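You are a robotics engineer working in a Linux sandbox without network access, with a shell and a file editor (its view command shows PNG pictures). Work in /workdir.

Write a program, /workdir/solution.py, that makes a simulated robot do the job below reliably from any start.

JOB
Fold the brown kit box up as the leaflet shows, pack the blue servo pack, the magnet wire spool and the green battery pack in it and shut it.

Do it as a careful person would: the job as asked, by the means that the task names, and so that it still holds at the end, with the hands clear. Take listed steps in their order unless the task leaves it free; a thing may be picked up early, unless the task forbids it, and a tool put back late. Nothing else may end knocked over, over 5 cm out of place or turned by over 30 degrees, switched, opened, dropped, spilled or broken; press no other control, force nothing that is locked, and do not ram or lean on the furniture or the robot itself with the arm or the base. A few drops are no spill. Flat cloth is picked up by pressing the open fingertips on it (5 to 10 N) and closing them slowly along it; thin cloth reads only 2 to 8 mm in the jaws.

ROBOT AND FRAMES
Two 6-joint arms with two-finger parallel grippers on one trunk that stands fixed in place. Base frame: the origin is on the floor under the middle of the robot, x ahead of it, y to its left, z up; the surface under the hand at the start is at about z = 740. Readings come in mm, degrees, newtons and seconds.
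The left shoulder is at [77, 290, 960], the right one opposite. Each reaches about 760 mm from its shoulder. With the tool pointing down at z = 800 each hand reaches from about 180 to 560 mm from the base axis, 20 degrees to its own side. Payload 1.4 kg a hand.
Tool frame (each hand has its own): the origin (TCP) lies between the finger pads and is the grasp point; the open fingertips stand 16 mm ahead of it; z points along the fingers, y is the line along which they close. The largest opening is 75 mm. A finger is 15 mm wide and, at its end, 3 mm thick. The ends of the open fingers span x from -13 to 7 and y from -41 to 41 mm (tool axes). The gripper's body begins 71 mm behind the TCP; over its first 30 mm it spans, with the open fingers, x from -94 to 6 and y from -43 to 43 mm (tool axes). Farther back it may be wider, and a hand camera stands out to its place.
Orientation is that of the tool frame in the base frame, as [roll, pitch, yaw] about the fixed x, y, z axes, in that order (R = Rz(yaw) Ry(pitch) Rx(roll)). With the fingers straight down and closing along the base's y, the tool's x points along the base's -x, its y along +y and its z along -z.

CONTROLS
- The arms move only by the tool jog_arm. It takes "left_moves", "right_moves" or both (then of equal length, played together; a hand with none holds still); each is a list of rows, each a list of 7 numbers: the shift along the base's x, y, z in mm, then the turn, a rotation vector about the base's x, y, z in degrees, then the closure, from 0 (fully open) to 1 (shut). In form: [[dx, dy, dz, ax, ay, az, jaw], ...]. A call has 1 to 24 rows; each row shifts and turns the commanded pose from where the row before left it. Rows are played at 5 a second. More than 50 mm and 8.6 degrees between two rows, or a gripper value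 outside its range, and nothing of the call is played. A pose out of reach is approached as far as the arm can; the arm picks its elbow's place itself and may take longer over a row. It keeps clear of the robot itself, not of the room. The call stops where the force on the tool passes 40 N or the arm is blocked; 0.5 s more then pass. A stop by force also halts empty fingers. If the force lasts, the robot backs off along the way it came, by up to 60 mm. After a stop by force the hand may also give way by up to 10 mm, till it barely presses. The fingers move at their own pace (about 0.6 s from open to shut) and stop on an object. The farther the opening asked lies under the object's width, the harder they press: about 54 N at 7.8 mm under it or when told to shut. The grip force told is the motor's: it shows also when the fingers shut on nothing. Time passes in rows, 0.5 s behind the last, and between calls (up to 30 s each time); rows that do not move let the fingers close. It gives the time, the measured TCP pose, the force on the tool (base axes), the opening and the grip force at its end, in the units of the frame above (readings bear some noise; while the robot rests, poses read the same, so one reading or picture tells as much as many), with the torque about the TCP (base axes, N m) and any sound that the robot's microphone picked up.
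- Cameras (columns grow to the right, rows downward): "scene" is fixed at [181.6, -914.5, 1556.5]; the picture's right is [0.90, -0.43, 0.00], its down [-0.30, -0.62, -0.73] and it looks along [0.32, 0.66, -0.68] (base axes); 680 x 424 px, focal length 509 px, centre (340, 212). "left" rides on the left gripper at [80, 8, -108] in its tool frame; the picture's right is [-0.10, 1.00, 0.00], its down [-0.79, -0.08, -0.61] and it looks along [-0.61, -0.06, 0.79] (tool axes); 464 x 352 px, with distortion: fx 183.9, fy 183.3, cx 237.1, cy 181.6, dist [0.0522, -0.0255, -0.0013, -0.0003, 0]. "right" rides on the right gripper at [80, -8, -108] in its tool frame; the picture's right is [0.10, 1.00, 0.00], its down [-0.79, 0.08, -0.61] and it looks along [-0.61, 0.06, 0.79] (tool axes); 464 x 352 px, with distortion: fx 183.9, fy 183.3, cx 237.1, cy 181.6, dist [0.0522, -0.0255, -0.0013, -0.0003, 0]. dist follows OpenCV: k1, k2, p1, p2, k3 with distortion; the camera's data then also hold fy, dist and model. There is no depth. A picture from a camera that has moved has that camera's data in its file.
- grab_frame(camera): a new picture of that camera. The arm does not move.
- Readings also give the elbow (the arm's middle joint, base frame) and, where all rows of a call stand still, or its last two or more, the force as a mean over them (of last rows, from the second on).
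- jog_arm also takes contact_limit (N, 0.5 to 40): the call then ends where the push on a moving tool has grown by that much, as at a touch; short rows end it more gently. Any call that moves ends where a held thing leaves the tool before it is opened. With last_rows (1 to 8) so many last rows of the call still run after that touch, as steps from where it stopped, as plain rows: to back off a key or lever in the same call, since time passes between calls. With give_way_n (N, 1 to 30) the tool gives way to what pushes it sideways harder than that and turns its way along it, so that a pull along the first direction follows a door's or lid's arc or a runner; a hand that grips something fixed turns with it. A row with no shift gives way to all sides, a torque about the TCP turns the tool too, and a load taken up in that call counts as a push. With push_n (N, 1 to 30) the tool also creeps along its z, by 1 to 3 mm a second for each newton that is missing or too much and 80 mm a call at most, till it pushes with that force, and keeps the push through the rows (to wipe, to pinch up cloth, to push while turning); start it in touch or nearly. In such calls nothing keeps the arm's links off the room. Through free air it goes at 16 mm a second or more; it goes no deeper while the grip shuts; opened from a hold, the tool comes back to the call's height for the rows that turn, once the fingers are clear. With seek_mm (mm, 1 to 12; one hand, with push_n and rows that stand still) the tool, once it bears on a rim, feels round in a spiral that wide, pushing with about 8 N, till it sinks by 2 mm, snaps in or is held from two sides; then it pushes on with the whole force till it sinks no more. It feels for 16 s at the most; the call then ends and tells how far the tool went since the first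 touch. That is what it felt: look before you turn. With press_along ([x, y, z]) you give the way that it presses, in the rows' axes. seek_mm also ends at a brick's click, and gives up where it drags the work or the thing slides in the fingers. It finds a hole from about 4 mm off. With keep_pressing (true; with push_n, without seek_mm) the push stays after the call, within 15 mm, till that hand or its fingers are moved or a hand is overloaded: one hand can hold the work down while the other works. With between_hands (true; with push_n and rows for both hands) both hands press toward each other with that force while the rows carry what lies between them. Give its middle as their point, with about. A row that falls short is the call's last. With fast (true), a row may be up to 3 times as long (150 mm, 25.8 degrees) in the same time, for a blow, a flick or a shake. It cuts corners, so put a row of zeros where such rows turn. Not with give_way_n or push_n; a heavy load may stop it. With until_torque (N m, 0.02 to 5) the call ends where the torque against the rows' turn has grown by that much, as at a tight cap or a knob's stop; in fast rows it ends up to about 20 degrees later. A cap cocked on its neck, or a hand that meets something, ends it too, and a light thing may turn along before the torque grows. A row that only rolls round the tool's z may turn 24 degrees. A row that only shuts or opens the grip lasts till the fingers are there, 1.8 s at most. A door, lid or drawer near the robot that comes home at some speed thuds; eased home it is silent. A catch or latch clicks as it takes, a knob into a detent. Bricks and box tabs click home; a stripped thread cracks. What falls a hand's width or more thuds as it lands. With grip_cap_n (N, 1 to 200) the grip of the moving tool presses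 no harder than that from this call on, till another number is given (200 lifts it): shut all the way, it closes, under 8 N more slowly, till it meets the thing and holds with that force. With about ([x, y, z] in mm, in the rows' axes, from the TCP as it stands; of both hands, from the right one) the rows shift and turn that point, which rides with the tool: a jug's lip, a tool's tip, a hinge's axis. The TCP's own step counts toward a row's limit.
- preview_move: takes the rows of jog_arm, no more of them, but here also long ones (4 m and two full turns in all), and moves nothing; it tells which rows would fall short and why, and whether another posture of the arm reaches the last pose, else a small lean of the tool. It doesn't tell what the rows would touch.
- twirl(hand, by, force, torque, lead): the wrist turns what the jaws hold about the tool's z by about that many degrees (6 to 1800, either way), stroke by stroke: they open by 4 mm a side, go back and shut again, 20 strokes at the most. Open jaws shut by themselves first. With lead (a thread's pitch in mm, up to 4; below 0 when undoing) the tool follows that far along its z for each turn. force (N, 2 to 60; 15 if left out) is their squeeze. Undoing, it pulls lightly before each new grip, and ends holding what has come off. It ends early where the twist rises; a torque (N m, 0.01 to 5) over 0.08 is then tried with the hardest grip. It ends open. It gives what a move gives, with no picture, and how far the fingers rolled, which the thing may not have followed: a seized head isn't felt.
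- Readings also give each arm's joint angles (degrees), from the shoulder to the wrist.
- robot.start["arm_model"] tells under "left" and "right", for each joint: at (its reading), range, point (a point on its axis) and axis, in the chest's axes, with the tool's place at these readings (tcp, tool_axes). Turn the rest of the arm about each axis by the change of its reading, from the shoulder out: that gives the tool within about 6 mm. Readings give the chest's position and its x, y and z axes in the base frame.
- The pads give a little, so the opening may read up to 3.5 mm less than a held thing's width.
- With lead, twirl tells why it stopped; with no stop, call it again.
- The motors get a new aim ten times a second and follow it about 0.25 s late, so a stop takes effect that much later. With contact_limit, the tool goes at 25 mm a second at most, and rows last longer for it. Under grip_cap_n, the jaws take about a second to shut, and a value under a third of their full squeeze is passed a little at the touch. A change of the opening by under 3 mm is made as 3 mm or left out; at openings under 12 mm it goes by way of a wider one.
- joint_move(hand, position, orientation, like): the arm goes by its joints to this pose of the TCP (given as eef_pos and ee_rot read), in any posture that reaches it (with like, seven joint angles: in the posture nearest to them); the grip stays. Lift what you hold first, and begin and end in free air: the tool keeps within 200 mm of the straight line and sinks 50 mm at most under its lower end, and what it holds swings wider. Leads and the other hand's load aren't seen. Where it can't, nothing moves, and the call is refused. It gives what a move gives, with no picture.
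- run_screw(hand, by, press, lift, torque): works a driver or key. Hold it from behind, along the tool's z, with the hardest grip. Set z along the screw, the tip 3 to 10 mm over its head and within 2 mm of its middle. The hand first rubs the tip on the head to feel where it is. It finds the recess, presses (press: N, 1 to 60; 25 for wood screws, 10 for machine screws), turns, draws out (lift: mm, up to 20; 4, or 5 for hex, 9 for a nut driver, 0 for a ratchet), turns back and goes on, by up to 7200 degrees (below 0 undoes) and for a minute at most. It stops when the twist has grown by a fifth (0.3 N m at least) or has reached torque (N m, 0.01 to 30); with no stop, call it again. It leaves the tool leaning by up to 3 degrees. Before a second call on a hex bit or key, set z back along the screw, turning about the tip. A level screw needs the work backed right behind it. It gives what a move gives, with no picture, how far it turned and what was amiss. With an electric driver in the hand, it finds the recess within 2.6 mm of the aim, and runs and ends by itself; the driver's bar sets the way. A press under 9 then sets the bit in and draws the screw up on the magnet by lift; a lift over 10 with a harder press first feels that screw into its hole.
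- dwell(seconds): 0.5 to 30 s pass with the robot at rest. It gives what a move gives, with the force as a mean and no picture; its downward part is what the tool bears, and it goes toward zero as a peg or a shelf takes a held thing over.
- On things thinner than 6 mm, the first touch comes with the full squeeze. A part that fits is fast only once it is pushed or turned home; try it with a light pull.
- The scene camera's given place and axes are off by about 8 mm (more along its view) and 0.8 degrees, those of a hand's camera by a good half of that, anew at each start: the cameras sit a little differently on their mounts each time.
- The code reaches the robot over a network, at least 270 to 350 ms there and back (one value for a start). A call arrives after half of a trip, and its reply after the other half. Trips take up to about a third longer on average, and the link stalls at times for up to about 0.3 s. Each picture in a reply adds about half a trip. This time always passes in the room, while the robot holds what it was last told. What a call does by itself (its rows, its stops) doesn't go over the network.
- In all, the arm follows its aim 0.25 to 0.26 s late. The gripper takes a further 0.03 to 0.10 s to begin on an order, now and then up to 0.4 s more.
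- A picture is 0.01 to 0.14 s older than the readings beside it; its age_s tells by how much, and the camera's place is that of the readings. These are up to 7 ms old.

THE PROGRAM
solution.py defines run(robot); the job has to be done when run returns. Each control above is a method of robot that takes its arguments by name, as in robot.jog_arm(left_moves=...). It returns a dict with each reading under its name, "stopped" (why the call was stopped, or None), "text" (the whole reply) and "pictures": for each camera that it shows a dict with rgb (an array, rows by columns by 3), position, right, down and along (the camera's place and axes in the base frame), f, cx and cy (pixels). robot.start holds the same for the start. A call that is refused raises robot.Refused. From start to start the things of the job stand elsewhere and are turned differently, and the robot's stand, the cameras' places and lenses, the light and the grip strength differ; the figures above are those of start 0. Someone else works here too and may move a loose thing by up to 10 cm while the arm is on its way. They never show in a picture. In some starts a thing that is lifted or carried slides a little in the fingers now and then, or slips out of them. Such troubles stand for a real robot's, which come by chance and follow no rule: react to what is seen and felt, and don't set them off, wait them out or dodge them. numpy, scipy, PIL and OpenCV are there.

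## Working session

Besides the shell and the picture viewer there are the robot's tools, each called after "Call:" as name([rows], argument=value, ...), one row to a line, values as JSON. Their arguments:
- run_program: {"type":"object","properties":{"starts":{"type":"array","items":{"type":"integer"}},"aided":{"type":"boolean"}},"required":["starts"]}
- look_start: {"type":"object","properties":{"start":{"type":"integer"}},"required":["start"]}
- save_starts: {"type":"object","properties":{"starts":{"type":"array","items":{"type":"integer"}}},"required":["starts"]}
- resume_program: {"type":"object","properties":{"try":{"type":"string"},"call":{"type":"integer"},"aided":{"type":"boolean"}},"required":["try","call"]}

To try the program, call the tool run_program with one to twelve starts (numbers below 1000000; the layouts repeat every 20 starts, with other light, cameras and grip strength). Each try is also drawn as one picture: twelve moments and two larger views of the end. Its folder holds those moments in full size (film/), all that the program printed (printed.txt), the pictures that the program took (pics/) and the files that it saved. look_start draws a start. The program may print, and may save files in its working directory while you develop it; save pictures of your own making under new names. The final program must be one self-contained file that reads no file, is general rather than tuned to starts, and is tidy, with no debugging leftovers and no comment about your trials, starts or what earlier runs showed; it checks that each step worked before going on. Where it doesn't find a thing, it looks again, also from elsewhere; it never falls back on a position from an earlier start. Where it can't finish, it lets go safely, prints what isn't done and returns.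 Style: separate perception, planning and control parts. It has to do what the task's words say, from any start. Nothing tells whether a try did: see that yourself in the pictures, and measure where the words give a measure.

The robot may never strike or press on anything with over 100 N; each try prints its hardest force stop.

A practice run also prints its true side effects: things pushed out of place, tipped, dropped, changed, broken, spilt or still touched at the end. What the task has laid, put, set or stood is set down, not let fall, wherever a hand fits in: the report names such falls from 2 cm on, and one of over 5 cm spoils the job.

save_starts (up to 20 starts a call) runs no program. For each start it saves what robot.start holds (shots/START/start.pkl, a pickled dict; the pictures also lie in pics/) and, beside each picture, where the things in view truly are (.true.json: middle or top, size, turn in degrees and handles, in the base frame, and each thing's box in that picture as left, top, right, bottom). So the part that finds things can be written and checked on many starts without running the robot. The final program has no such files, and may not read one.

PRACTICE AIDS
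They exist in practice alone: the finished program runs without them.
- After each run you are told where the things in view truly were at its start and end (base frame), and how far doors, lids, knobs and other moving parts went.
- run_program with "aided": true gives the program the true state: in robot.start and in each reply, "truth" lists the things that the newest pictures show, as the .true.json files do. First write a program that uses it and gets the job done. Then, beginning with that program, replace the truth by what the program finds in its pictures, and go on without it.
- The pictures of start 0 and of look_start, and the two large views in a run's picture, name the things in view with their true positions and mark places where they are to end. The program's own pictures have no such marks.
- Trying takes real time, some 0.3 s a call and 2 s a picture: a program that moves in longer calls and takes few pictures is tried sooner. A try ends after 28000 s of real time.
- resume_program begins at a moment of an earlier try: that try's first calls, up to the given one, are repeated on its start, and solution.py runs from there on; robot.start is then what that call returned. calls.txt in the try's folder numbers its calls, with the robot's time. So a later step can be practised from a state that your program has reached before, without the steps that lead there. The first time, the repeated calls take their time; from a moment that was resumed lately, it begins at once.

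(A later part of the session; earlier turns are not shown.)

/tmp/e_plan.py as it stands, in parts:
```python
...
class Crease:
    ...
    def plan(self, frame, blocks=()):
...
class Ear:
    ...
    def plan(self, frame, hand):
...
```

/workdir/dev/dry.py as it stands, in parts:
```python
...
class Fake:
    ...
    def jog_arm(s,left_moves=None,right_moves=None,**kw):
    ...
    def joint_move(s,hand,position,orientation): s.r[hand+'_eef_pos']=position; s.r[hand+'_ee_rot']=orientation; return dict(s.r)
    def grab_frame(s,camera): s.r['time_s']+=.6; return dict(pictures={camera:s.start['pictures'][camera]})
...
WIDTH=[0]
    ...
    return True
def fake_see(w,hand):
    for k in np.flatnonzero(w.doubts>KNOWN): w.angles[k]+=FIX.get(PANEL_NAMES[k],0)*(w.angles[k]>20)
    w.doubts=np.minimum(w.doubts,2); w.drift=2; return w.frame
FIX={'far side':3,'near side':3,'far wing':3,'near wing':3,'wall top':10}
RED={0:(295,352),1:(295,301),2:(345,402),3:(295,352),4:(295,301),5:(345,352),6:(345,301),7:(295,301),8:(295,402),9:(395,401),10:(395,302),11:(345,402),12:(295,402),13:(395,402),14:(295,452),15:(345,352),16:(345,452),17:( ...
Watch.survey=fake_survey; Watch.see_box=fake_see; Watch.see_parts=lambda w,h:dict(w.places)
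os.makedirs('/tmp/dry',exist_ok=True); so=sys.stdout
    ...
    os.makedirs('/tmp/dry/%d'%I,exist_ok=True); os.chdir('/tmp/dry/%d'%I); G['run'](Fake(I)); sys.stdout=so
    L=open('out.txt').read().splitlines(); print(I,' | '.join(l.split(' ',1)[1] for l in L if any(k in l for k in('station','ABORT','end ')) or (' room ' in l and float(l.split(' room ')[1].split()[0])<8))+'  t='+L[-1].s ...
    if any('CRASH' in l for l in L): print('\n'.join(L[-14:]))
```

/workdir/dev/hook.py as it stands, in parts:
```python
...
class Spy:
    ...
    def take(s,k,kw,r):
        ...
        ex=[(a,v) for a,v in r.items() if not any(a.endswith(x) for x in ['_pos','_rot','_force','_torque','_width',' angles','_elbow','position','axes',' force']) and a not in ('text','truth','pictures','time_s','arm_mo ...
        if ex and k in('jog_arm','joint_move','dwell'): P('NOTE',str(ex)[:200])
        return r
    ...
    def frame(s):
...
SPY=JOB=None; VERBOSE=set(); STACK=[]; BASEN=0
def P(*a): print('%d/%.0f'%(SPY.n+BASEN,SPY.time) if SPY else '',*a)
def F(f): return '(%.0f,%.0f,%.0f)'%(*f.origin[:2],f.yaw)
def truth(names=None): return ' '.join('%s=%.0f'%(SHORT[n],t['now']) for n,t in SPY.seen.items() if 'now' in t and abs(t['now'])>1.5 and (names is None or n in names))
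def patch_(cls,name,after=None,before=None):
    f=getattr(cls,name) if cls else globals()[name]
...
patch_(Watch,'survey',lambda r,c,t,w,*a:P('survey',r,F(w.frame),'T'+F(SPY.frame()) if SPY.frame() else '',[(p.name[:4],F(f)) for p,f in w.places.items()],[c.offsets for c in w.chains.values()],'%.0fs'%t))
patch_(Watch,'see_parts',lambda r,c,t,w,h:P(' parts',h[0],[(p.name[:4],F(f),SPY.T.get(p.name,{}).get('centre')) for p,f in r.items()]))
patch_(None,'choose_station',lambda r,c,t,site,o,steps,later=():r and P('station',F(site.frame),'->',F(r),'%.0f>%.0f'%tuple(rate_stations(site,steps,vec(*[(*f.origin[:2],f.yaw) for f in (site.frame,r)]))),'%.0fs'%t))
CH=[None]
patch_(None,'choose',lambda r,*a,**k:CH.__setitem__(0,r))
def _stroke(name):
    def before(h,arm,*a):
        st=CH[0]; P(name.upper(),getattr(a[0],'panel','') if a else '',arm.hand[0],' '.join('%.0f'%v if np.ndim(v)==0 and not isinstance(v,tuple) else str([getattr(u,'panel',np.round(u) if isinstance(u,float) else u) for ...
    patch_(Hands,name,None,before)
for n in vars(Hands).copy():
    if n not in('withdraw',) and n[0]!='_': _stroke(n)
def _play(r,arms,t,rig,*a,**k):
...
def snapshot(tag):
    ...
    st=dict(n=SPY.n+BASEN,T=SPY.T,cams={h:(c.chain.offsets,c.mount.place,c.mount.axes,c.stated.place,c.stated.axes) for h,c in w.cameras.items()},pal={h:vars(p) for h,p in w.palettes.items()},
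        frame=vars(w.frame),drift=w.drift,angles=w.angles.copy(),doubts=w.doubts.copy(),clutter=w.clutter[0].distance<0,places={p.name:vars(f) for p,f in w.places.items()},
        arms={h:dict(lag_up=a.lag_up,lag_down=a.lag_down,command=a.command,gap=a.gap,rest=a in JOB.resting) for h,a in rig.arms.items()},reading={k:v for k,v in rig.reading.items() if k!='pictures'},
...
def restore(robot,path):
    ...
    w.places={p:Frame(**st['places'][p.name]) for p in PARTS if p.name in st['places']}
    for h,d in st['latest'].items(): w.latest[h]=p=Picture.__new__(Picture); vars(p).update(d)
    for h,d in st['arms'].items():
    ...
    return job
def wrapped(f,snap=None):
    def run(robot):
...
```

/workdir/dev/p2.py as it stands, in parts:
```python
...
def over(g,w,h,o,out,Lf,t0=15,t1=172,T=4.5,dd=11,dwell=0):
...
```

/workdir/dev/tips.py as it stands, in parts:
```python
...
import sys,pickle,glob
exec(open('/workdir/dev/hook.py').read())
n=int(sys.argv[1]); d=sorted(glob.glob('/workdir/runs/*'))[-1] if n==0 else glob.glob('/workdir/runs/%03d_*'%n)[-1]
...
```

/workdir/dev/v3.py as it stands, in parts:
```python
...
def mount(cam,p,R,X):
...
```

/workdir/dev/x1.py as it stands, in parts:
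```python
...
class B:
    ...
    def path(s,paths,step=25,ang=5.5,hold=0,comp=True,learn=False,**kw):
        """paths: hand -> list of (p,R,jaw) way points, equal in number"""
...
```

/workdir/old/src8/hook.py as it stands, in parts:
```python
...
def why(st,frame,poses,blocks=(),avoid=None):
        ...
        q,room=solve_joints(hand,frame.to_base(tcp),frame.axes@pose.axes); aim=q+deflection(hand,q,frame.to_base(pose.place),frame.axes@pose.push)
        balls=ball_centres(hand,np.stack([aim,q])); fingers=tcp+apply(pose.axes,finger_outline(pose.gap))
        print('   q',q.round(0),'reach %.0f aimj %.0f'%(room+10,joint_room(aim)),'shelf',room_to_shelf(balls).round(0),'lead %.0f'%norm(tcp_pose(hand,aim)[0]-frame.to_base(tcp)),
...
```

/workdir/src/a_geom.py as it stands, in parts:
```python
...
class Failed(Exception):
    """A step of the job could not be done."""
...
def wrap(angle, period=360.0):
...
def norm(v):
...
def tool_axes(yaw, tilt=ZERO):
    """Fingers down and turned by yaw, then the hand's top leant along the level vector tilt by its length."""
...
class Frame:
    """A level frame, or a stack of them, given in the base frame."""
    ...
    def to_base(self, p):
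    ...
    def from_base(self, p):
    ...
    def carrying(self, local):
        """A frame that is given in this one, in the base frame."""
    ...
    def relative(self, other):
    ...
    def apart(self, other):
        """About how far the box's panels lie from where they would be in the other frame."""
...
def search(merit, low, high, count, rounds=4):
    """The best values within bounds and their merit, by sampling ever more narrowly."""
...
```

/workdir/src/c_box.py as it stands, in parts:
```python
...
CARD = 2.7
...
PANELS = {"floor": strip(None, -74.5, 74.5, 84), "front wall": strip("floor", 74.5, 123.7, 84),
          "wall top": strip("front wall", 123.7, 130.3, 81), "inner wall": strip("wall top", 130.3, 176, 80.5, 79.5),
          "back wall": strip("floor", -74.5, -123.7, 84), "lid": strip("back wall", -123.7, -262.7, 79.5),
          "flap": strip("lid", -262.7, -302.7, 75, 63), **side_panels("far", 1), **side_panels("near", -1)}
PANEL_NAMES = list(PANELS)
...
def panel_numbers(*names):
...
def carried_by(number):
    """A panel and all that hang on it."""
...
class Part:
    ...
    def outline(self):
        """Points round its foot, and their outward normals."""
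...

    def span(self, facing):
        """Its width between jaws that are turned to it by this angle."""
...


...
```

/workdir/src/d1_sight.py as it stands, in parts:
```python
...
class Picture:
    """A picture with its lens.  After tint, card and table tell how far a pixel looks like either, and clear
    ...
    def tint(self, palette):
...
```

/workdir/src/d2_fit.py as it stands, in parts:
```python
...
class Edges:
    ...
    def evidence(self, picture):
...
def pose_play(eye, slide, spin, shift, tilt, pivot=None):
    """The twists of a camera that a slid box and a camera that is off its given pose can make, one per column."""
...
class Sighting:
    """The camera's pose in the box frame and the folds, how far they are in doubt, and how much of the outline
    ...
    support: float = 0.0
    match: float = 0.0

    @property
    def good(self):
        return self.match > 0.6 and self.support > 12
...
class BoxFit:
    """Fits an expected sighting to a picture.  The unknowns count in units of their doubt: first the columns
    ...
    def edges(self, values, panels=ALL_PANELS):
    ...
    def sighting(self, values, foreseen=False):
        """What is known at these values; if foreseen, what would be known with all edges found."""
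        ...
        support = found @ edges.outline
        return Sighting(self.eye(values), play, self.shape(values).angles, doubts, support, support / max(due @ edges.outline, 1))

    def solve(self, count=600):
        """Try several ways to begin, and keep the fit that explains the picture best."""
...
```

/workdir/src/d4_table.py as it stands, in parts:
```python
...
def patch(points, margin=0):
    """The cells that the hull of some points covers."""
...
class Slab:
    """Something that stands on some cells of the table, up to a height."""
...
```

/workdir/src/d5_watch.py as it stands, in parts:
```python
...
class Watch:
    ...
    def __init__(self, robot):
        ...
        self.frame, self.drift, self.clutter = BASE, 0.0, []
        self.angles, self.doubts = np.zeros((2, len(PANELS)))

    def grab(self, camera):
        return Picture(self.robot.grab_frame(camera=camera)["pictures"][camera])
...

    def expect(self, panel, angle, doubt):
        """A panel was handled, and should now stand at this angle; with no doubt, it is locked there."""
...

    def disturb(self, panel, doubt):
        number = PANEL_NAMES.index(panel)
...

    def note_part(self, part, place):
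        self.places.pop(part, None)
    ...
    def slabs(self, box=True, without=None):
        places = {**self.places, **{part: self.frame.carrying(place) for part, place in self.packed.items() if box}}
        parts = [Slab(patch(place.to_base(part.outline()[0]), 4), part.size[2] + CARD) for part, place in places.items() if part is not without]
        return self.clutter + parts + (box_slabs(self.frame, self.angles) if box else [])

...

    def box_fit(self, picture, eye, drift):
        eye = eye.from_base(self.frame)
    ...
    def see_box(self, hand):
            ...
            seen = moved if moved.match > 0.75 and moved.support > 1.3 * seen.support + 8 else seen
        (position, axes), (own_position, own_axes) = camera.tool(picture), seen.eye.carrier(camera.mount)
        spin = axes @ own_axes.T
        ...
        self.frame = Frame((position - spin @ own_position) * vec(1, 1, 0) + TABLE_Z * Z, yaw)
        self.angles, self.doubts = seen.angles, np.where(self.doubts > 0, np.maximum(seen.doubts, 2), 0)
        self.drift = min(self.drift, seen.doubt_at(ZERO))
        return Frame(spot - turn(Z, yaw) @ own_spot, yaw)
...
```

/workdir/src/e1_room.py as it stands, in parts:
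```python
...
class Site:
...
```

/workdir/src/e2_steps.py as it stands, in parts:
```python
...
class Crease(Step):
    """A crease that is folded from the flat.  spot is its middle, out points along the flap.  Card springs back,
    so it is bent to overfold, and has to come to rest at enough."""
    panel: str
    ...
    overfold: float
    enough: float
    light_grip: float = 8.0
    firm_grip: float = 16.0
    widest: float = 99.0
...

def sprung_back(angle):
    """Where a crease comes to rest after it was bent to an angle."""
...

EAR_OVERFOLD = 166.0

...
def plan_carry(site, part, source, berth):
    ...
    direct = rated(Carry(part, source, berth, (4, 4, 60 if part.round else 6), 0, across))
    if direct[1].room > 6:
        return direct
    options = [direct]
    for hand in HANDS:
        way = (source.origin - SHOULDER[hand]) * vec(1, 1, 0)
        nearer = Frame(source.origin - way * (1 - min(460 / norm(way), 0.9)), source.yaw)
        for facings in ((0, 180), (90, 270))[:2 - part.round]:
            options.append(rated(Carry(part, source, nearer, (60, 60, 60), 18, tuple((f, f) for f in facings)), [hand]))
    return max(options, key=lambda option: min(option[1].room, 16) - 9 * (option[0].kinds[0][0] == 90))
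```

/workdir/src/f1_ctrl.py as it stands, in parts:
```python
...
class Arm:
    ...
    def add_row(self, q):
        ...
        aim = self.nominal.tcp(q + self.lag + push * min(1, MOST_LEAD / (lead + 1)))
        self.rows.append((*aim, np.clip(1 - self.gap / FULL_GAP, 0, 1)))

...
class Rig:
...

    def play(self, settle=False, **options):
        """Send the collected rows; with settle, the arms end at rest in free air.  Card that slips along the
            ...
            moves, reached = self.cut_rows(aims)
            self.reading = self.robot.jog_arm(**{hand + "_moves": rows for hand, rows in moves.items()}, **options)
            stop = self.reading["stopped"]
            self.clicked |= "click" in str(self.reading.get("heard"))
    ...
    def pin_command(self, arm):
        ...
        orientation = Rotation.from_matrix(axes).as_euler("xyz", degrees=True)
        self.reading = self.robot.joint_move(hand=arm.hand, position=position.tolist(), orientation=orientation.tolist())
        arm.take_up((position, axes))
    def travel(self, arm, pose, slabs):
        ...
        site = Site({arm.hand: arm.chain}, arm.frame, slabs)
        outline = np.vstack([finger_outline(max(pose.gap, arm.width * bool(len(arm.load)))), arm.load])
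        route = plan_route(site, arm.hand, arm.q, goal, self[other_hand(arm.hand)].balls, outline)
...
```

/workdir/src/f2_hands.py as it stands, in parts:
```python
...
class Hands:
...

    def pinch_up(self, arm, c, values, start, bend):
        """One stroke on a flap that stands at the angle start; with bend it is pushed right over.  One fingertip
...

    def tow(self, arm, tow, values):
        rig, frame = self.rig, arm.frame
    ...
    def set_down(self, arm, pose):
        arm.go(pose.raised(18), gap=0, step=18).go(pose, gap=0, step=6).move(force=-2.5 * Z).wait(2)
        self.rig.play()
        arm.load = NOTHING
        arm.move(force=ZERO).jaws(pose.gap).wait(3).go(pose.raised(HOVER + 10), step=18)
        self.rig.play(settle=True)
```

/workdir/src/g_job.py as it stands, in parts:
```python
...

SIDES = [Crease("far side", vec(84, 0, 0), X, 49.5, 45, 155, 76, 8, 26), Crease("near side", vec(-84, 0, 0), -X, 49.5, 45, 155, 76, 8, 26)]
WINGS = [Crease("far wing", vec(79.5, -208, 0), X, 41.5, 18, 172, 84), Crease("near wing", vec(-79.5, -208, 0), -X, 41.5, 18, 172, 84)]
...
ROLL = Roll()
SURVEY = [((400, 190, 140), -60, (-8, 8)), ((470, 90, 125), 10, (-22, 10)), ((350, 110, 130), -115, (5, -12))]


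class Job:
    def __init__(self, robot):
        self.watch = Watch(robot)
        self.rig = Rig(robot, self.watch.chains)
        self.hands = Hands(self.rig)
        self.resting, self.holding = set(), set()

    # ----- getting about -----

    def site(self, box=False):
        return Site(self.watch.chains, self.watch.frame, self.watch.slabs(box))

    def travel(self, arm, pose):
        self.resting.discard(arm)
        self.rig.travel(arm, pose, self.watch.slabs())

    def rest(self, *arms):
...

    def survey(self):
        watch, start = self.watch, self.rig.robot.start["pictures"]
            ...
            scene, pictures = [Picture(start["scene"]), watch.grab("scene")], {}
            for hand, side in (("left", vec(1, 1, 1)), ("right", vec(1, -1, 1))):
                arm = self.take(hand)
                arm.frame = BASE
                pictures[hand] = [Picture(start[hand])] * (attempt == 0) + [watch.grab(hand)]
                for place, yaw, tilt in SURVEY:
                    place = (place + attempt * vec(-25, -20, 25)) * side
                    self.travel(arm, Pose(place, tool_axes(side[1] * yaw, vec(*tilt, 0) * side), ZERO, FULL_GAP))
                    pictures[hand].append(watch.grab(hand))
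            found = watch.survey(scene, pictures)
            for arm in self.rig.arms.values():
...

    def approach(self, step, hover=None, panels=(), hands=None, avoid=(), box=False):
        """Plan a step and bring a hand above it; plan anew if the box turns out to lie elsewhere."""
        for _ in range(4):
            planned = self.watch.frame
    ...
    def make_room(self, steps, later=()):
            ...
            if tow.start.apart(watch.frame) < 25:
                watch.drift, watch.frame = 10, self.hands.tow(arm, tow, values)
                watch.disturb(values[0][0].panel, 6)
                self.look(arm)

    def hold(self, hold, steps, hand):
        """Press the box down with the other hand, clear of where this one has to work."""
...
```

```bash
cd /workdir; python - <<'E'
def sub(f,a,b,n=1):
    s=open(f).read(); assert s.count(a)>=1,(f,a); open(f,'w').write(s.replace(a,b) if n==0 else s.replace(a,b,n))
def between(f,a,b,new):
    s=open(f).read(); i=s.index(a); j=s.index(b,i) if b else len(s); open(f,'w').write(s[:i]+new+s[j:])
# sighting with evidence
f='src/d2_fit.py'
sub(f,'''    match: float = 0.0

''','''    match: float = 0.0
    evidence: float = 0.0

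''')
sub(f,'''support, support / max(due @ edges.outline, 1))''','''support, support / max(due @ edges.outline, 1),
                        edges.evidence(self.picture))''')
f='src/d5_watch.py'
sub(f,'''        self.angles, self.doubts = np.zeros((2, len(PANELS)))
''','''        self.angles, self.doubts = np.zeros((2, len(PANELS)))
        self.other_cases = []
''')
between(f,'    def expect(','    def disturb(','''    def expect(self, case, *other_cases):
        """The box is handled.  Each case tells how its folds may come out, as {panel: (angle, doubt)}; with no
        doubt, a fold is locked.  The next picture that can tell them apart decides."""
        self.angles, self.doubts = self.folds(case)
        self.other_cases, self.drift = other_cases, max(self.drift, 8)

    def folds(self, case):
        angles, doubts = self.angles.copy(), self.doubts.copy()
        for number, fold in zip(panel_numbers(*case), case.values()):
            angles[number], doubts[number] = fold
        return angles, doubts

''')
between(f,'    def box_fit(','        (position, axes), (own','''    def box_fit(self, picture, eye, drift, case):
        eye = eye.from_base(self.frame)
        return BoxFit(picture, Sighting(eye, pose_play(eye, drift, drift / 3, 3.5, 0.8), *self.folds(case)))

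    def foresee(self, hand, position, axes):
        """What a picture from this pose of the hand would leave in doubt."""
        fit = self.box_fit(self.latest[hand], self.cameras[hand].mount.on(position, axes), max(self.drift, 8), {})
        return fit.sighting(fit.start, foreseen=True)

    def sight(self, picture, eye, case):
        """The box in a picture: near its last place or, if it shows much better so, farther off."""
        seen = self.box_fit(picture, eye, self.drift + 2, case).solve(600 + int(40 * self.drift))
        if seen.match < 0.8:
            moved = self.box_fit(picture, eye, 55, case).solve(5000)
            if moved.match > 0.75 and moved.support > 1.3 * seen.support + 8:
                return moved
        return seen

    def see_box(self, hand):
        """Look for the box with a hand's camera.  Gives the box's frame as that arm has to take it for work
        under its fingers, or None if the picture doesn't tell."""
        camera = self.cameras[hand]
        picture = self.latest[hand] = self.grab(hand).tint(self.palettes[hand])
        seen, *rivals = sorted((self.sight(picture, camera.eye(picture), case) for case in ({}, *self.other_cases)),
                               key=lambda sighting: -sighting.evidence)
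        if any(seen.evidence - rival.evidence < 4 and np.abs(seen.angles - rival.angles).max() > 25 for rival in rivals):
            return None
''')
sub(f,'''        self.angles, self.doubts = seen.angles, np.where(self.doubts > 0, np.maximum(seen.doubts, 2), 0)
''','''        self.angles, self.doubts, self.other_cases = seen.angles, np.where(seen.doubts > 0, np.maximum(seen.doubts, 2), 0), []
''')
sub(f,'''    def note_part(''','''    def place_of(self, part):
        return self.frame.carrying(self.packed[part]) if part in self.packed else self.places.get(part)

    def note_part(''')
sub(f,'''        places = {**self.places, **{part: self.frame.carrying(place) for part, place in self.packed.items() if box}}
        parts = [Slab(patch(place.to_base(part.outline()[0]), 4), part.size[2] + CARD) for part, place in places.items() if part is not without]
''','''        parts = [Slab(patch(self.place_of(part).to_base(part.outline()[0]), 4), part.size[2] + CARD)
                 for part in PARTS if part is not without and (part in self.places or part in self.packed and box)]
''')
sub('src/c_box.py','''    def span(self, facing):''','''    def like(self, place, other):
        """The same place of the part, by the heading that is nearest to another's."""
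        return Frame(place.origin, other.yaw + wrap(place.yaw - other.yaw, 180) * (not self.round))

    def span(self, facing):''')
# planning of a pinch
f='src/e2_steps.py'
sub(f,'''def sprung_back(angle):''','''class Pinch:
    """One stroke on a flap that stands at the angle start.  A fingertip is planted inside the crease, and the other
    finger lifts the flap's edge as the jaws close and the hand leans; a flap that is steep enough is then pushed
    right over.  Its paths list angle, lean and opening."""

    def __init__(self, c, start):
        self.crease, self.flat, bend = c, start < 8, start > c.steep
        self.inside = 10 if self.flat else planting(c, start)
        lifting = lifting_path(c, self.inside, start, 55 if bend else 70)
        self.first, self.lifting = [path[0] for path in lifting], in_rows(lifting)
        self.bending = in_rows(bending_path(c, self.inside, *self.lifting[-1][:2])) if bend else []
        self.rest = max(sprung_back((self.lifting + self.bending)[-1][0]), start)


def sprung_back(angle):''')
sub(f,'''so it is bent to overfold, and has to come to rest at enough."""''','''so once it rests above steep it is bent to overfold, and has to come to rest at enough."""''')
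sub(f,'''    enough: float
''','''    enough: float
    steep: float = 34.0
''')
sub(f,'''    if direct[1].room > 6:
        return direct
    options = [direct]
''','''    if direct[1].room > 6:
        return direct
    options = [direct]
    if room_to_slabs(site.slabs, berth.to_base(part.outline()[0] + 10 * Z)) < -4:
        middle = berth.carrying(part.berth.relative(Frame(CARD * Z, 0)))
        options.append(rated(Carry(part, source, middle, (48, 34, 90), 2, across)))
''')
sub('src/f1_ctrl.py','''np.clip(1 - self.gap / FULL_GAP, 0, 1)))''','''1.0 if len(self.load) else np.clip(1 - self.gap / FULL_GAP, 0, 1)))''')
sub('src/f1_ctrl.py','''finger_outline(max(pose.gap, arm.width * bool(len(arm.load))))''','''finger_outline(pose.gap)''')
sub('src/f1_ctrl.py','''            self.reading = self.robot.jog_arm(**{hand + "_moves": rows for hand, rows in moves.items()}, **options)
''','''            self.call(self.robot.jog_arm, **{hand + "_moves": rows for hand, rows in moves.items()}, **options)
''')
sub('src/f1_ctrl.py','''        self.reading = self.robot.joint_move(hand''','''        self.call(self.robot.joint_move, hand''')
sub('src/f1_ctrl.py','''    def play(self, settle''','''    def call(self, control, **arguments):
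        try:
            self.reading = control(**arguments)
        except self.robot.Refused as refusal:
            for arm in self.arms.values():
                arm.unsure = True
            raise Stopped(str(refusal)) from refusal

    def play(self, settle''')
f='src/f2_hands.py'
between(f,'    def pinch_up(','    def tow(','''    def pinch_up(self, arm, pinch, values):
        def at(lean, gap, force=None):
            return c.pose(*values, pinch.inside, lean, gap, force)

        rig, c, (start, lean, gap) = self.rig, pinch.crease, pinch.first
        push, wide = -PRESS * Z - 3 * c.out, min(gap + CARD * sin(start) + 10, FULL_GAP)
        landing = at(lean - 2 * pinch.flat, wide)
        arm.go(landing.raised(max(arm.goal[2], 20))).go(landing.raised(15)).go(landing, step=7).wait(1)
        arm.move(force=push, torque=5 * pinch.flat * wide * c.along)
        arm.jaws(gap - 6).move(point=at(0, gap).point, rows=4)
        rig.play(grip_cap_n=16)
        slope = np.degrees(np.arcsin(arm.attitude[2, 1])) * np.sign(arm.attitude[:, 1] @ c.out) - lean
        arm.move(torque=-330 * c.along, rows=1)
        for _, lean, gap in pinch.lifting:
            arm.go(at(lean + slope * (1 - lean / 60), gap, push), gap=max(gap - 12, 0), rows=1)
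        arm.wait(1)
        rig.play(grip_cap_n=c.light_grip)
        if pinch.bending:
            for _, lean, gap in pinch.bending:
                arm.go(at(lean + slope * (1 - lean / 60), gap, push), gap=min(gap - 2, arm.gap), rows=1)
            arm.wait(8)
            rig.play(grip_cap_n=c.firm_grip)
        gap = min(pinch.inside + max(c.length * cos(pinch.rest), 0) + 14, FULL_GAP)
        arm.go(at(lean * 0.8, max(arm.width + 7, gap - 15), -9 * Z), torque=ZERO, rows=3)
        arm.go(at(6, gap).raised(8), rows=5).go(at(0, gap).raised(HOVER))
        rig.play(settle=True, grip_cap_n=NO_CAP)

''')
sub(f,'''        arm.go(pose.raised(18), gap=0, step=18).go(pose, gap=0, step=6).move(force=-2.5 * Z).wait(2)''','''        arm.go(pose.raised(max(arm.goal[2], 18))).go(pose.raised(18), step=18).go(pose, step=6).move(force=-2.5 * Z).wait(2)''')
sub(f,'''        arm.move(force=ZERO).jaws(pose.gap).wait(3)''','''        arm.move(force=ZERO).wait(3)''')

f='src/g_job.py'
between(f,'SIDES = [','SURVEY = ','''SIDES = [Crease(name + " side", 84 * way * X, way * X, 49.5, 45, 168, 75, firm_grip=26) for name, way in (("far", 1), ("near", -1))]
WINGS = [Crease(name + " wing", vec(79.5 * way, -208, 0), way * X, 41.5, 18, 176, 84) for name, way in (("far", 1), ("near", -1))]
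FLAP = Crease("flap", vec(0, -262.7, 0), -Y, 40, 35, 88, 37, steep=90)
TOP = Crease("wall top", vec(0, 123.7, 0), Y, 52.3, 12, 155, 70, 46, 6, 14, 38)
FRONT = Crease("front wall", vec(0, 71.2, 0), Y, 50, 25, 90, 85)
EARS = [Ear("far front ear", 1, 1), Ear("near front ear", -1, 1), Ear("far back ear", 1, -1), Ear("near back ear", -1, -1)]
ROLL, LIFTING, RAISING, SHUTTING = Roll(), LidLifting(), LidRaising(), LidShutting()
EAR_HOLD, ROLL_HOLD, LID_HOLD = Hold((-180, 135), (40, 28), 12), Hold((-30,), (25, 12), 20), Hold((16,), (35, 12), 13)

# How the folds may come out, as angle and doubt.
ROLLED = {"front wall": (90, 0), "wall top": (83, 0), "inner wall": (96, 0), "far side": (89.5, 0), "near side": (89.5, 0),
          "far front ear": (90, 0), "near front ear": (90, 0)}
UNROLLED = {"front wall": (40, 15), "wall top": (55, 12), "inner wall": (40, 15)}
SHUT = {"back wall": (90, 1), "lid": (87, 5), "flap": (90, 0), "far wing": (90, 0), "near wing": (90, 0)}
SPRUNG = {"back wall": (50, 12), "lid": (45, 12), "flap": (52, 8)}

''')
sub(f,'''

class Job:''','''SEARCH = [((330, 170, 225), -15, (0, 0)), ((430, 90, 225), 0, (-15, 5)), ((350, 130, 225), -100, (0, 0)), ((330, 260, 215), 45, (0, 0))]


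class Job:''')
sub(f,'''        self.resting, self.holding = set(), set()
''','''        self.resting, self.holding = set(), set()
        self.carried = None
''')
sub(f,'''    def site(self, box=False):
        return Site(self.watch.chains, self.watch.frame, self.watch.slabs(box))
''','''    def site(self, box=False, without=None):
        return Site(self.watch.chains, self.watch.frame, self.watch.slabs(box, without))
''')
sub(f,'''        self.rig.travel(arm, pose, self.watch.slabs())
''','''        self.rig.travel(arm, pose, self.watch.slabs(without=self.carried and self.carried[0].part))
''')
sub(f,'''            for hand, side in (("left", vec(1, 1, 1)), ("right", vec(1, -1, 1))):
                arm = self.take(hand)
                arm.frame = BASE
                pictures[hand] = [Picture(start[hand])] * (attempt == 0) + [watch.grab(hand)]
                for place, yaw, tilt in SURVEY:
                    place = (place + attempt * vec(-25, -20, 25)) * side
                    self.travel(arm, Pose(place, tool_axes(side[1] * yaw, vec(*tilt, 0) * side), ZERO, FULL_GAP))
                    pictures[hand].append(watch.grab(hand))
''','''            for hand in HANDS:
                arm = self.take(hand)
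                pictures[hand] = [Picture(start[hand])] * (attempt == 0) + [watch.grab(hand)]
                for place, yaw, tilt in SURVEY:
                    self.go_to_lookout(arm, place + attempt * vec(-25, -20, 25), yaw, tilt)
                    pictures[hand].append(watch.grab(hand))
''')
sub(f,'''    def survey(self):''','''    def go_to_lookout(self, arm, place, yaw, tilt):
        """The place is given for the left hand."""
        side, arm.frame = vec(1, 1 if arm.hand == "left" else -1, 1), BASE
        self.travel(arm, Pose(place * side, tool_axes(side[1] * yaw, vec(*tilt, 0) * side), ZERO, FULL_GAP))

    def survey(self):''')
sub(f,'''    def approach(self, step, hover=None, panels=(), hands=None, avoid=(), box=False):
        """Plan a step and bring a hand above it; plan anew if the box turns out to lie elsewhere."""
''','''    def search(self, part):
        """Look all over the table for a part."""
        for hand in HANDS:
            arm = self.take(hand)
            for lookout in SEARCH:
                self.go_to_lookout(arm, *lookout)
                self.glance(arm)
                if self.watch.see_parts(hand, [part]):
                    return
        raise Failed("the %s was not found" % part.name)

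    def approach(self, step, hover=None, panels=(), hands=None, avoid=(), box=False):
        """Plan a step and bring a hand above it; plan anew if the box turns out to lie elsewhere."""
        for holder in self.holding:
            hands, avoid = [other_hand(holder.hand)], [holder.balls[None]]
''')
sub(f,'''                watch.drift, watch.frame = 10, self.hands.tow(arm, tow, values)
                watch.disturb(values[0][0].panel, 6)
''','''                watch.disturb(values[0][0].panel, 6)
                watch.drift, watch.frame = 10, self.hands.tow(arm, tow, values)
''')
between(f,'    def hold(self',None,'''    def steady(self, hold, step, later=()):
        """See to it that one hand presses the box down, clear of where the other one has to work."""
        for holder in self.holding:
            free = choose(self.site(), step, [other_hand(holder.hand)], [holder.balls[None]])
            if free.room > min(choose(self.site(), step).room - 4, FAIR_ROOM):
                return
        self.rest(*self.holding)
        plans = []
        for hand in step.hands:
            first, *others = [choose(self.site(), due, [hand]) for due in (step, *later)]
            others = [stance for stance in others if stance.room > FAIR_ROOM]
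            balls = np.vstack([stance.balls for stance in (first, *others)])
            room = min(first.room, choose(self.site(box=True), hold, [other_hand(hand)], balls).room)
            plans.append((min(room, 16) + 4 * len(others), other_hand(hand), balls))
        _, hand, balls = max(plans, key=lambda plan: plan[0])
        arm, values = self.approach(hold, hands=[hand], avoid=balls, box=True)
        self.holding.add(arm)
        self.hands.press_down(arm, hold.poses(*values)[1])

    # ----- folding -----

    def stands_at(self, c):
        return self.watch.angle(c.panel) + 0.88 * self.watch.angle("inner wall") * (c is TOP)

    def crease(self, c, later=()):
        watch, arm = self.watch, None
        for _ in range(8):
            if self.stands_at(c) >= c.enough:
                return
            self.rest(*self.holding)
            self.make_room([c], later)
            keep = arm and choose(self.site(), c, [arm.hand]).room > FAIR_ROOM
            arm, values = self.approach(c, hands=[arm.hand] if keep else None)
            start = max(self.stands_at(c), 0)
            pinch = Pinch(c, start)
            watch.expect({c.panel: (max(pinch.rest - 10, start) * (0.8 if c is TOP else 1), 22)})
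            for number in carried_by(PANEL_NAMES.index(c.panel))[1:]:
                watch.disturb(PANEL_NAMES[number], 9 if c is TOP else 3)
            self.hands.pinch_up(arm, pinch, values)
            self.look(arm, [c.panel])
        if self.stands_at(c) < c.enough - 6:
            raise Failed("the %s is not folded" % c.panel)

    def fold_sides(self):
        """The handier side comes first, as the blank can then be slid by it.  If both are out of reach, the
        lid's flap is raised to serve for that."""
        rooms = {c.panel: choose(self.site(), c).room for c in (*SIDES, FLAP)}
        first, second = sorted(SIDES, key=lambda c: -rooms[c.panel])
        if rooms[first.panel] < min(rooms[FLAP.panel], 6):
            self.crease(FLAP)
        self.crease(first, [second])
        self.crease(second, EARS)

    def fold_ear(self, ear, later):
        watch = self.watch
        for _ in range(3):
            if watch.angle(ear.panel) >= EAR_ENOUGH:
                return
            self.make_room([ear], later)
            self.steady(EAR_HOLD, ear, later[:1])
            start = max(watch.angle(ear.panel), 0)
            arm, values = self.approach(ear, lambda values: ear.pose(*values, start).raised(HOVER), [ear.panel, ear.wall])
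            start, wall = max(watch.angle(ear.panel), 0), watch.angle(ear.wall)
            watch.expect({ear.panel: (75, 25), ear.wall: (wall, 4)})
            self.hands.fold_ear(arm, ear, values, wall, start)
            self.look(arm, [ear.panel])
        if watch.angle(ear.panel) < EAR_ENOUGH - 10:
            raise Failed("the %s is not folded" % ear.panel)

    def fold_ears(self):
        for number, ear in enumerate(EARS):
            self.fold_ear(ear, EARS[number + 1:])

    def roll_over(self):
        watch = self.watch
        for _ in range(3):
            if watch.angle("front wall") > 85 and watch.angle("inner wall") > 85:
                return
            if watch.angle("front wall") < 10:
                self.crease(TOP, [ROLL])
            self.make_room([ROLL])
            self.steady(ROLL_HOLD, ROLL)
            arm, values = self.approach(ROLL, panels=["front wall"])
            start = max(watch.angle("front wall"), 0)
            watch.expect(UNROLLED, ROLLED)
            self.hands.roll_over(arm, ROLL, values, start)
            self.look(arm, ["front wall"])
        if watch.angle("inner wall") < 85:
            raise Failed("the front wall's tabs are not in their slots")

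    def fold_lid(self):
        self.crease(FLAP, WINGS)
        first, second = sorted(WINGS, key=lambda c: -choose(self.site(), c).room)
        self.crease(first, [second])
        self.crease(second, [LIFTING, RAISING, SHUTTING])

    def lid_angle(self):
        return self.watch.angle("back wall") + self.watch.angle("lid")

    def approach_lid(self, lid):
        return self.approach(lid, lambda values: lid.pushing(values, max(self.lid_angle(), 14), 15).backed(70), ["back wall", "lid"])

    def raise_back_wall(self):
        watch = self.watch
        for _ in range(5):
            if self.lid_angle() > 33:
                return
            self.make_room([LIFTING, RAISING, SHUTTING])
            self.steady(LID_HOLD, RAISING, [LIFTING])
            if self.lid_angle() < 11:
                arm, values = self.approach(LIFTING, panels=["flap"])
                watch.expect({"back wall": (15, 9), "lid": (4, 4), "flap": (watch.angle("flap"), 4)})
                self.hands.lift_lid(arm, LIFTING, values, watch.angle("flap"))
            else:
                arm, values = self.approach_lid(RAISING)
                start = self.lid_angle()
                watch.expect({"back wall": (35, 10), "lid": (5, 5)})
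                self.hands.raise_lid(arm, RAISING, values, start)
            self.look(arm, ["back wall", "lid"])
        raise Failed("the back wall is not raised")

    # ----- packing and shutting -----

    def pack(self, part):
        watch = self.watch
        self.rest(*self.holding)
        for attempt in range(8):
            if watch.place_of(part) is None:
                self.search(part)
            place = watch.packed.get(part)
            if place and (part.like(place, part.berth).apart(part.berth) < 45 or attempt > 3):
                return
            source = watch.place_of(part)
            carry, stance = plan_carry(self.site(True, part), part, source, watch.frame.carrying(part.berth))
            if stance.room < LEAST_ROOM:
                continue
            arm, taking = self.take(stance.hand), carry.taking(*stance.values)
            arm.frame = source
            self.travel(arm, taking.backed(45).raised(HOVER))
            seen = watch.see_parts(arm.hand, {part, *watch.places}).get(part)
            if seen is None:
                watch.note_part(part, None)
            elif source.apart(part.like(seen, source)) < 30:
                arm.frame = part.like(seen, source)
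                self.carried = carry, arm.frame, taking
                if self.hands.pick_up(arm, part, taking, part.span(stance.values[0][0])):
                    self.deliver(arm, carry, stance.values)
                self.carried = None
        raise Failed("the %s is not in the box" % part.name)

    def deliver(self, arm, carry, values):
        watch, setting = self.watch, carry.setting(*values)
        berth, arm.frame = watch.frame.relative(carry.target), carry.target
        self.travel(arm, setting.raised(HOVER))
        if norm(berth.origin) < 70:
            self.look(arm)
            arm.frame = arm.frame.carrying(berth)
            if arm.frame.apart(carry.target) > 15:
                self.travel(arm, setting.raised(HOVER))
        self.hands.set_down(arm, setting)
        watch.note_part(carry.part, arm.frame.carrying(carry.arrival(*values)))
        watch.see_parts(arm.hand, [carry.part])

    def shut(self):
        watch = self.watch
        for _ in range(4):
            self.make_room([SHUTTING])
            arm, values = self.approach_lid(SHUTTING)
            start, flap = self.lid_angle(), watch.angle("flap")
            watch.expect(SPRUNG, SHUT)
            self.hands.shut_lid(arm, SHUTTING, values, start, flap)
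            self.look(arm, ["lid"])
            if self.lid_angle() > 172:
                return
        raise Failed("the lid doesn't stay shut")

    # ----- the whole -----

    def let_go(self):
        """Put back what is carried, and take the hands off the work.  Gives the arms that were at it."""
        busy = sorted(set(self.rig.arms.values()) - self.resting, key=lambda arm: (arm in self.holding, arm.hand))
        self.holding.clear()
        for arm in busy:
            if len(arm.load):
                carry, arm.frame, taking = self.carried
                if arm.width > min(carry.part.size) - 6:
                    self.travel(arm, taking.raised(HOVER))
                    self.hands.set_down(arm, taking)
                arm.load, self.carried = NOTHING, None
                self.watch.note_part(carry.part, None)
                self.watch.see_parts(arm.hand, [carry.part])
            self.hands.let_go(arm)
        return busy

    def persist(self, step, *arguments):
        """Do a step; after a stop, let go, look at the box afresh and go on from how it is."""
        for attempt in range(4):
            try:
                if attempt:
                    busy = self.let_go()
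                    if busy and self.watch.clutter:
                        self.watch.drift = 20
                        self.inspect(busy[0], self.watch.loose_panels())
                return step(*arguments)
            except Stopped as stop:
                trouble = stop
        raise Failed(trouble)

    def steps(self):
        return [("finding the things", self.survey), ("raising the sides", self.fold_sides), ("folding in the ears", self.fold_ears),
                ("rolling the front wall over", self.roll_over), ("folding the lid's flap and wings", self.fold_lid),
                ("raising the back wall", self.raise_back_wall), *[("packing the " + part.name, self.pack, part) for part in PARTS],
                ("shutting the lid", self.shut)]


def run(robot):
    job = Job(robot)
    steps = job.steps()
    try:
        while steps:
            job.persist(*steps[0][1:])
            steps.pop(0)
    except Failed as trouble:
        print("Not done: %s.  Cause: %s." % (", ".join(step[0] for step in steps), trouble))
    try:
        if steps:
            job.let_go()
        job.rest(*job.rig.arms.values())
    except Stopped as stop:
        print("The hands are not back at rest: %s." % stop)
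''')
sub('src/e2_steps.py','EAR_OVERFOLD = 166.0','EAR_OVERFOLD, EAR_ENOUGH = 166.0, 83.0')
# dev hook
f='dev/hook.py'
sub(f,"lambda r,c,t,w,h:P(' parts',h[0],[(p.name[:4],F(f),SPY.T.get(p.name,{}).get('centre')) for p,f in r.items()]))","lambda r,c,t,w,h,ps:P(' parts',h[0],' '.join('%s %s T%s'%(p.name[:4],(F(w.packed[p])+'in' if p in w.packed else F(r[p])) if p in r else '-',tpart(p,p in w.packed)) for p in ps)))")
sub(f,"def patch_(","def tpart(p,inbox):\n    t=SPY.T.get(p.name)\n    if not t: return ''\n    f=Frame(vec(*t['centre']),t.get('yaw',0)); return F(SPY.frame().relative(f) if inbox else f)+('' if t['centre'][2]<758 else 'z%.0f'%t['centre'][2])\ndef patch_(")
sub(f,"getattr(a[0],'panel','') if a else ''","getattr(getattr(a[0],'crease',a[0]),'panel',getattr(a[0],'name','')) if a else ''")
sub(f,"patch_(None,'choose',lambda r,*a,**k:CH.__setitem__(0,r))","patch_(None,'choose',lambda r,*a,**k:CH.__setitem__(0,r)); patch_(None,'plan_carry',lambda r,*a,**k:CH.__setitem__(0,r[1]))\npatch_(Job,'let_go',None,lambda j:P('LETGO'))")
sub(f,"places={p.name:vars(f) for p,f in w.places.items()},","places={p.name:vars(f) for p,f in w.places.items()},packed={p.name:vars(f) for p,f in w.packed.items()},")
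sub(f,"    for h,d in st['latest']","    w.packed={p:Frame(**st['packed'][p.name]) for p in PARTS if p.name in st.get('packed',{})}\n    for h,d in st['latest']")
sub(f,"if n not in('withdraw',)","if n not in('withdraw','push_lid','let_go')")
sub(f,"def wrapped(",'''def steps_from(job,first=0,last=99):
    for k,st in list(enumerate(job.steps()))[first:last]:
        job.persist(*st[1:]); job.rest(*job.holding); snapshot(str(k))
    job.rest(*job.rig.arms.values()); SPY.grab_frame(camera='scene')
_Stopped=Stopped.__init__
def _st(s,*a): _Stopped(s,*a); P('STOP',str(a)[:110])
Stopped.__init__=_st
def wrapped(''')
sub(f,"if ex and k in('jog_arm','joint_move','dwell'): P('NOTE',str(ex)[:200])","if ex and k in('jog_arm','joint_move','dwell') and not r.get('stopped'): P('NOTE',str(ex)[:130])")
f='dev/dry.py'
sub(f,"def fake_see(w,hand):\n","def fake_see(w,hand):\n    if w.other_cases: w.angles,w.doubts=w.folds(w.other_cases[0]); w.other_cases=[]\n")
sub(f,"'wall top':10}","'wall top':10,**{e.panel:12 for e in EARS}}")
sub(f,"Watch.see_parts=lambda w,h:dict(w.places)","Watch.see_parts=lambda w,h,ps:{p:w.place_of(p) for p in ps}\n_pu=Hands.pick_up\ndef pu(h,arm,part,pose,span):\n    WIDTH[0]=span; r=_pu(h,arm,part,pose,span); WIDTH[0]=0; return r\nHands.pick_up=pu")
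sub(f,"('station','ABORT','end ')","('station','ABORT','STOP','end ','PICK')")
E
cat > solution.py <<'E'
exec(open('/workdir/dev/hook.py').read())
def main(job):
    steps_from(job)
run=wrapped(main)
E
time python dev/dry.py "[15]"; cat /tmp/dry/15/out.txt | cut -c1-120
```

```text
15 station (370,62,1) -> (390,57,-12) -2>24 2s | station (390,57,-12) -> (292,-4,5) -64>8 2s | PICK_UP blue servo pack l [0, 0] -10 6 4 1 -0 -0 room 6 44 | SET_DOWN  l [0, 0] -10 6 4 1 -0 -0 room 6 | PICK_UP magnet wire spool r [0, 0] 31 1 2 1 -1 14 room 18 48 | PICK_UP green battery pack r [180, 0] 16 1 1 -0 2 3 room 10 32 | station (292,-4,5) -> (331,-74,5) 8>24 0s | end  cpu 29  t=257/756
22/45 == snapshot 0
24/56 PINCH_UP near side l 0 -26 16 room 23
28/68 PINCH_UP near side l 0 -26 16 room 23
32/81 PINCH_UP near side l 0 -26 16 room 23
36/93 PINCH_UP near side l 0 -26 16 room 23
41/111 PINCH_UP far side l 180 24 10 room 16
45/124 PINCH_UP far side l 180 24 10 room 16
49/136 PINCH_UP far side l 180 24 10 room 16
53/148 PINCH_UP far side l 180 24 10 room 16
57/163 == snapshot 1
59/170 PRESS_DOWN  r -180 0 -3 6 0 -0 room 24
61/177 FOLD_EAR far front ear l -90 0 room 24 86 0
66/195 FOLD_EAR near front ear l 90 5 room 24 86 0
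73/216 PRESS_DOWN  l 135 8 9 10 2 2 room 24
75/222 FOLD_EAR far back ear r 90 0 room 23 86 0
80/239 FOLD_EAR near back ear r -90 24 room 24 86 0
86/257 == snapshot 2
86/257 station (370,62,1) -> (390,57,-12) -2>24 2s
88/265 TOW  l ['near side', (86.0), 0] -0 0 room 24
91/277 PINCH_UP wall top l 180 0 0 room 24
95/289 PINCH_UP wall top l 180 0 0 room 24
99/301 PINCH_UP wall top l 180 0 0 room 24
103/314 PINCH_UP wall top l 180 0 0 room 24
107/326 PINCH_UP wall top l 180 0 0 room 24
111/338 PINCH_UP wall top l 180 0 0 room 24
117/360 PRESS_DOWN  r -30 -9 -5 85 -11 -28 room 19
119/365 ROLL_OVER front wall l 0 2 2 room 23 0
139/401 == snapshot 3
141/407 PINCH_UP flap r 0 -2 2 room 24
145/419 PINCH_UP flap r 0 -2 2 room 24
149/431 PINCH_UP flap r 0 -2 2 room 24
153/443 PINCH_UP flap r 0 -2 2 room 24
157/454 PINCH_UP flap r 0 -2 2 room 24
161/465 PINCH_UP flap r 0 -2 2 room 24
165/477 PINCH_UP flap r 0 -2 2 room 24
169/488 PINCH_UP flap r 0 -2 2 room 24
173/503 PINCH_UP near wing r 180 -1 -2 room 24
177/515 PINCH_UP near wing r 180 -1 -2 room 24
181/527 PINCH_UP near wing r 180 -1 -2 room 24
186/544 PINCH_UP far wing r 0 0 -9 room 21
190/557 PINCH_UP far wing r 0 0 -9 room 21
194/569 PINCH_UP far wing r 0 0 -9 room 21
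198/584 == snapshot 4
198/584 station (390,57,-12) -> (292,-4,5) -64>8 2s
200/591 TOW  l ['front wall', (90.0), 180] -0 0 room 24
204/606 PRESS_DOWN  l 16 -20 9 -77 -9 15 room 14
206/610 LIFT_LID  r 0 12 room 20 35
210/623 RAISE_LID  r 0 35 room 19 19
214/638 == snapshot 5
216/645 PICK_UP blue servo pack l [0, 0] -10 6 4 1 -0 -0 room 6 44
220/654 SET_DOWN  l [0, 0] -10 6 4 1 -0 -0 room 6
222/661 == snapshot 6
224/669 PICK_UP magnet wire spool r [0, 0] 31 1 2 1 -1 14 room 18 48
228/679 SET_DOWN  r [0, 0] 31 1 2 1 -1 14 room 18
230/685 == snapshot 7
231/689 PICK_UP green battery pack r [180, 0] 16 1 1 -0 2 3 room 10 32
235/698 SET_DOWN  r [180, 0] 16 1 1 -0 2 3 room 10
237/704 == snapshot 8
237/704 station (292,-4,5) -> (331,-74,5) 8>24 0s
239/712 TOW  l ['front wall', (90.0), 180] -0 0 room 24
243/726 SHUT_LID  r 0 -2 room 24 40 35
255/752 == snapshot 9
257/756 end  cpu 29
real	0m28.391s
user	0m27.849s
sys	0m0.715s
```

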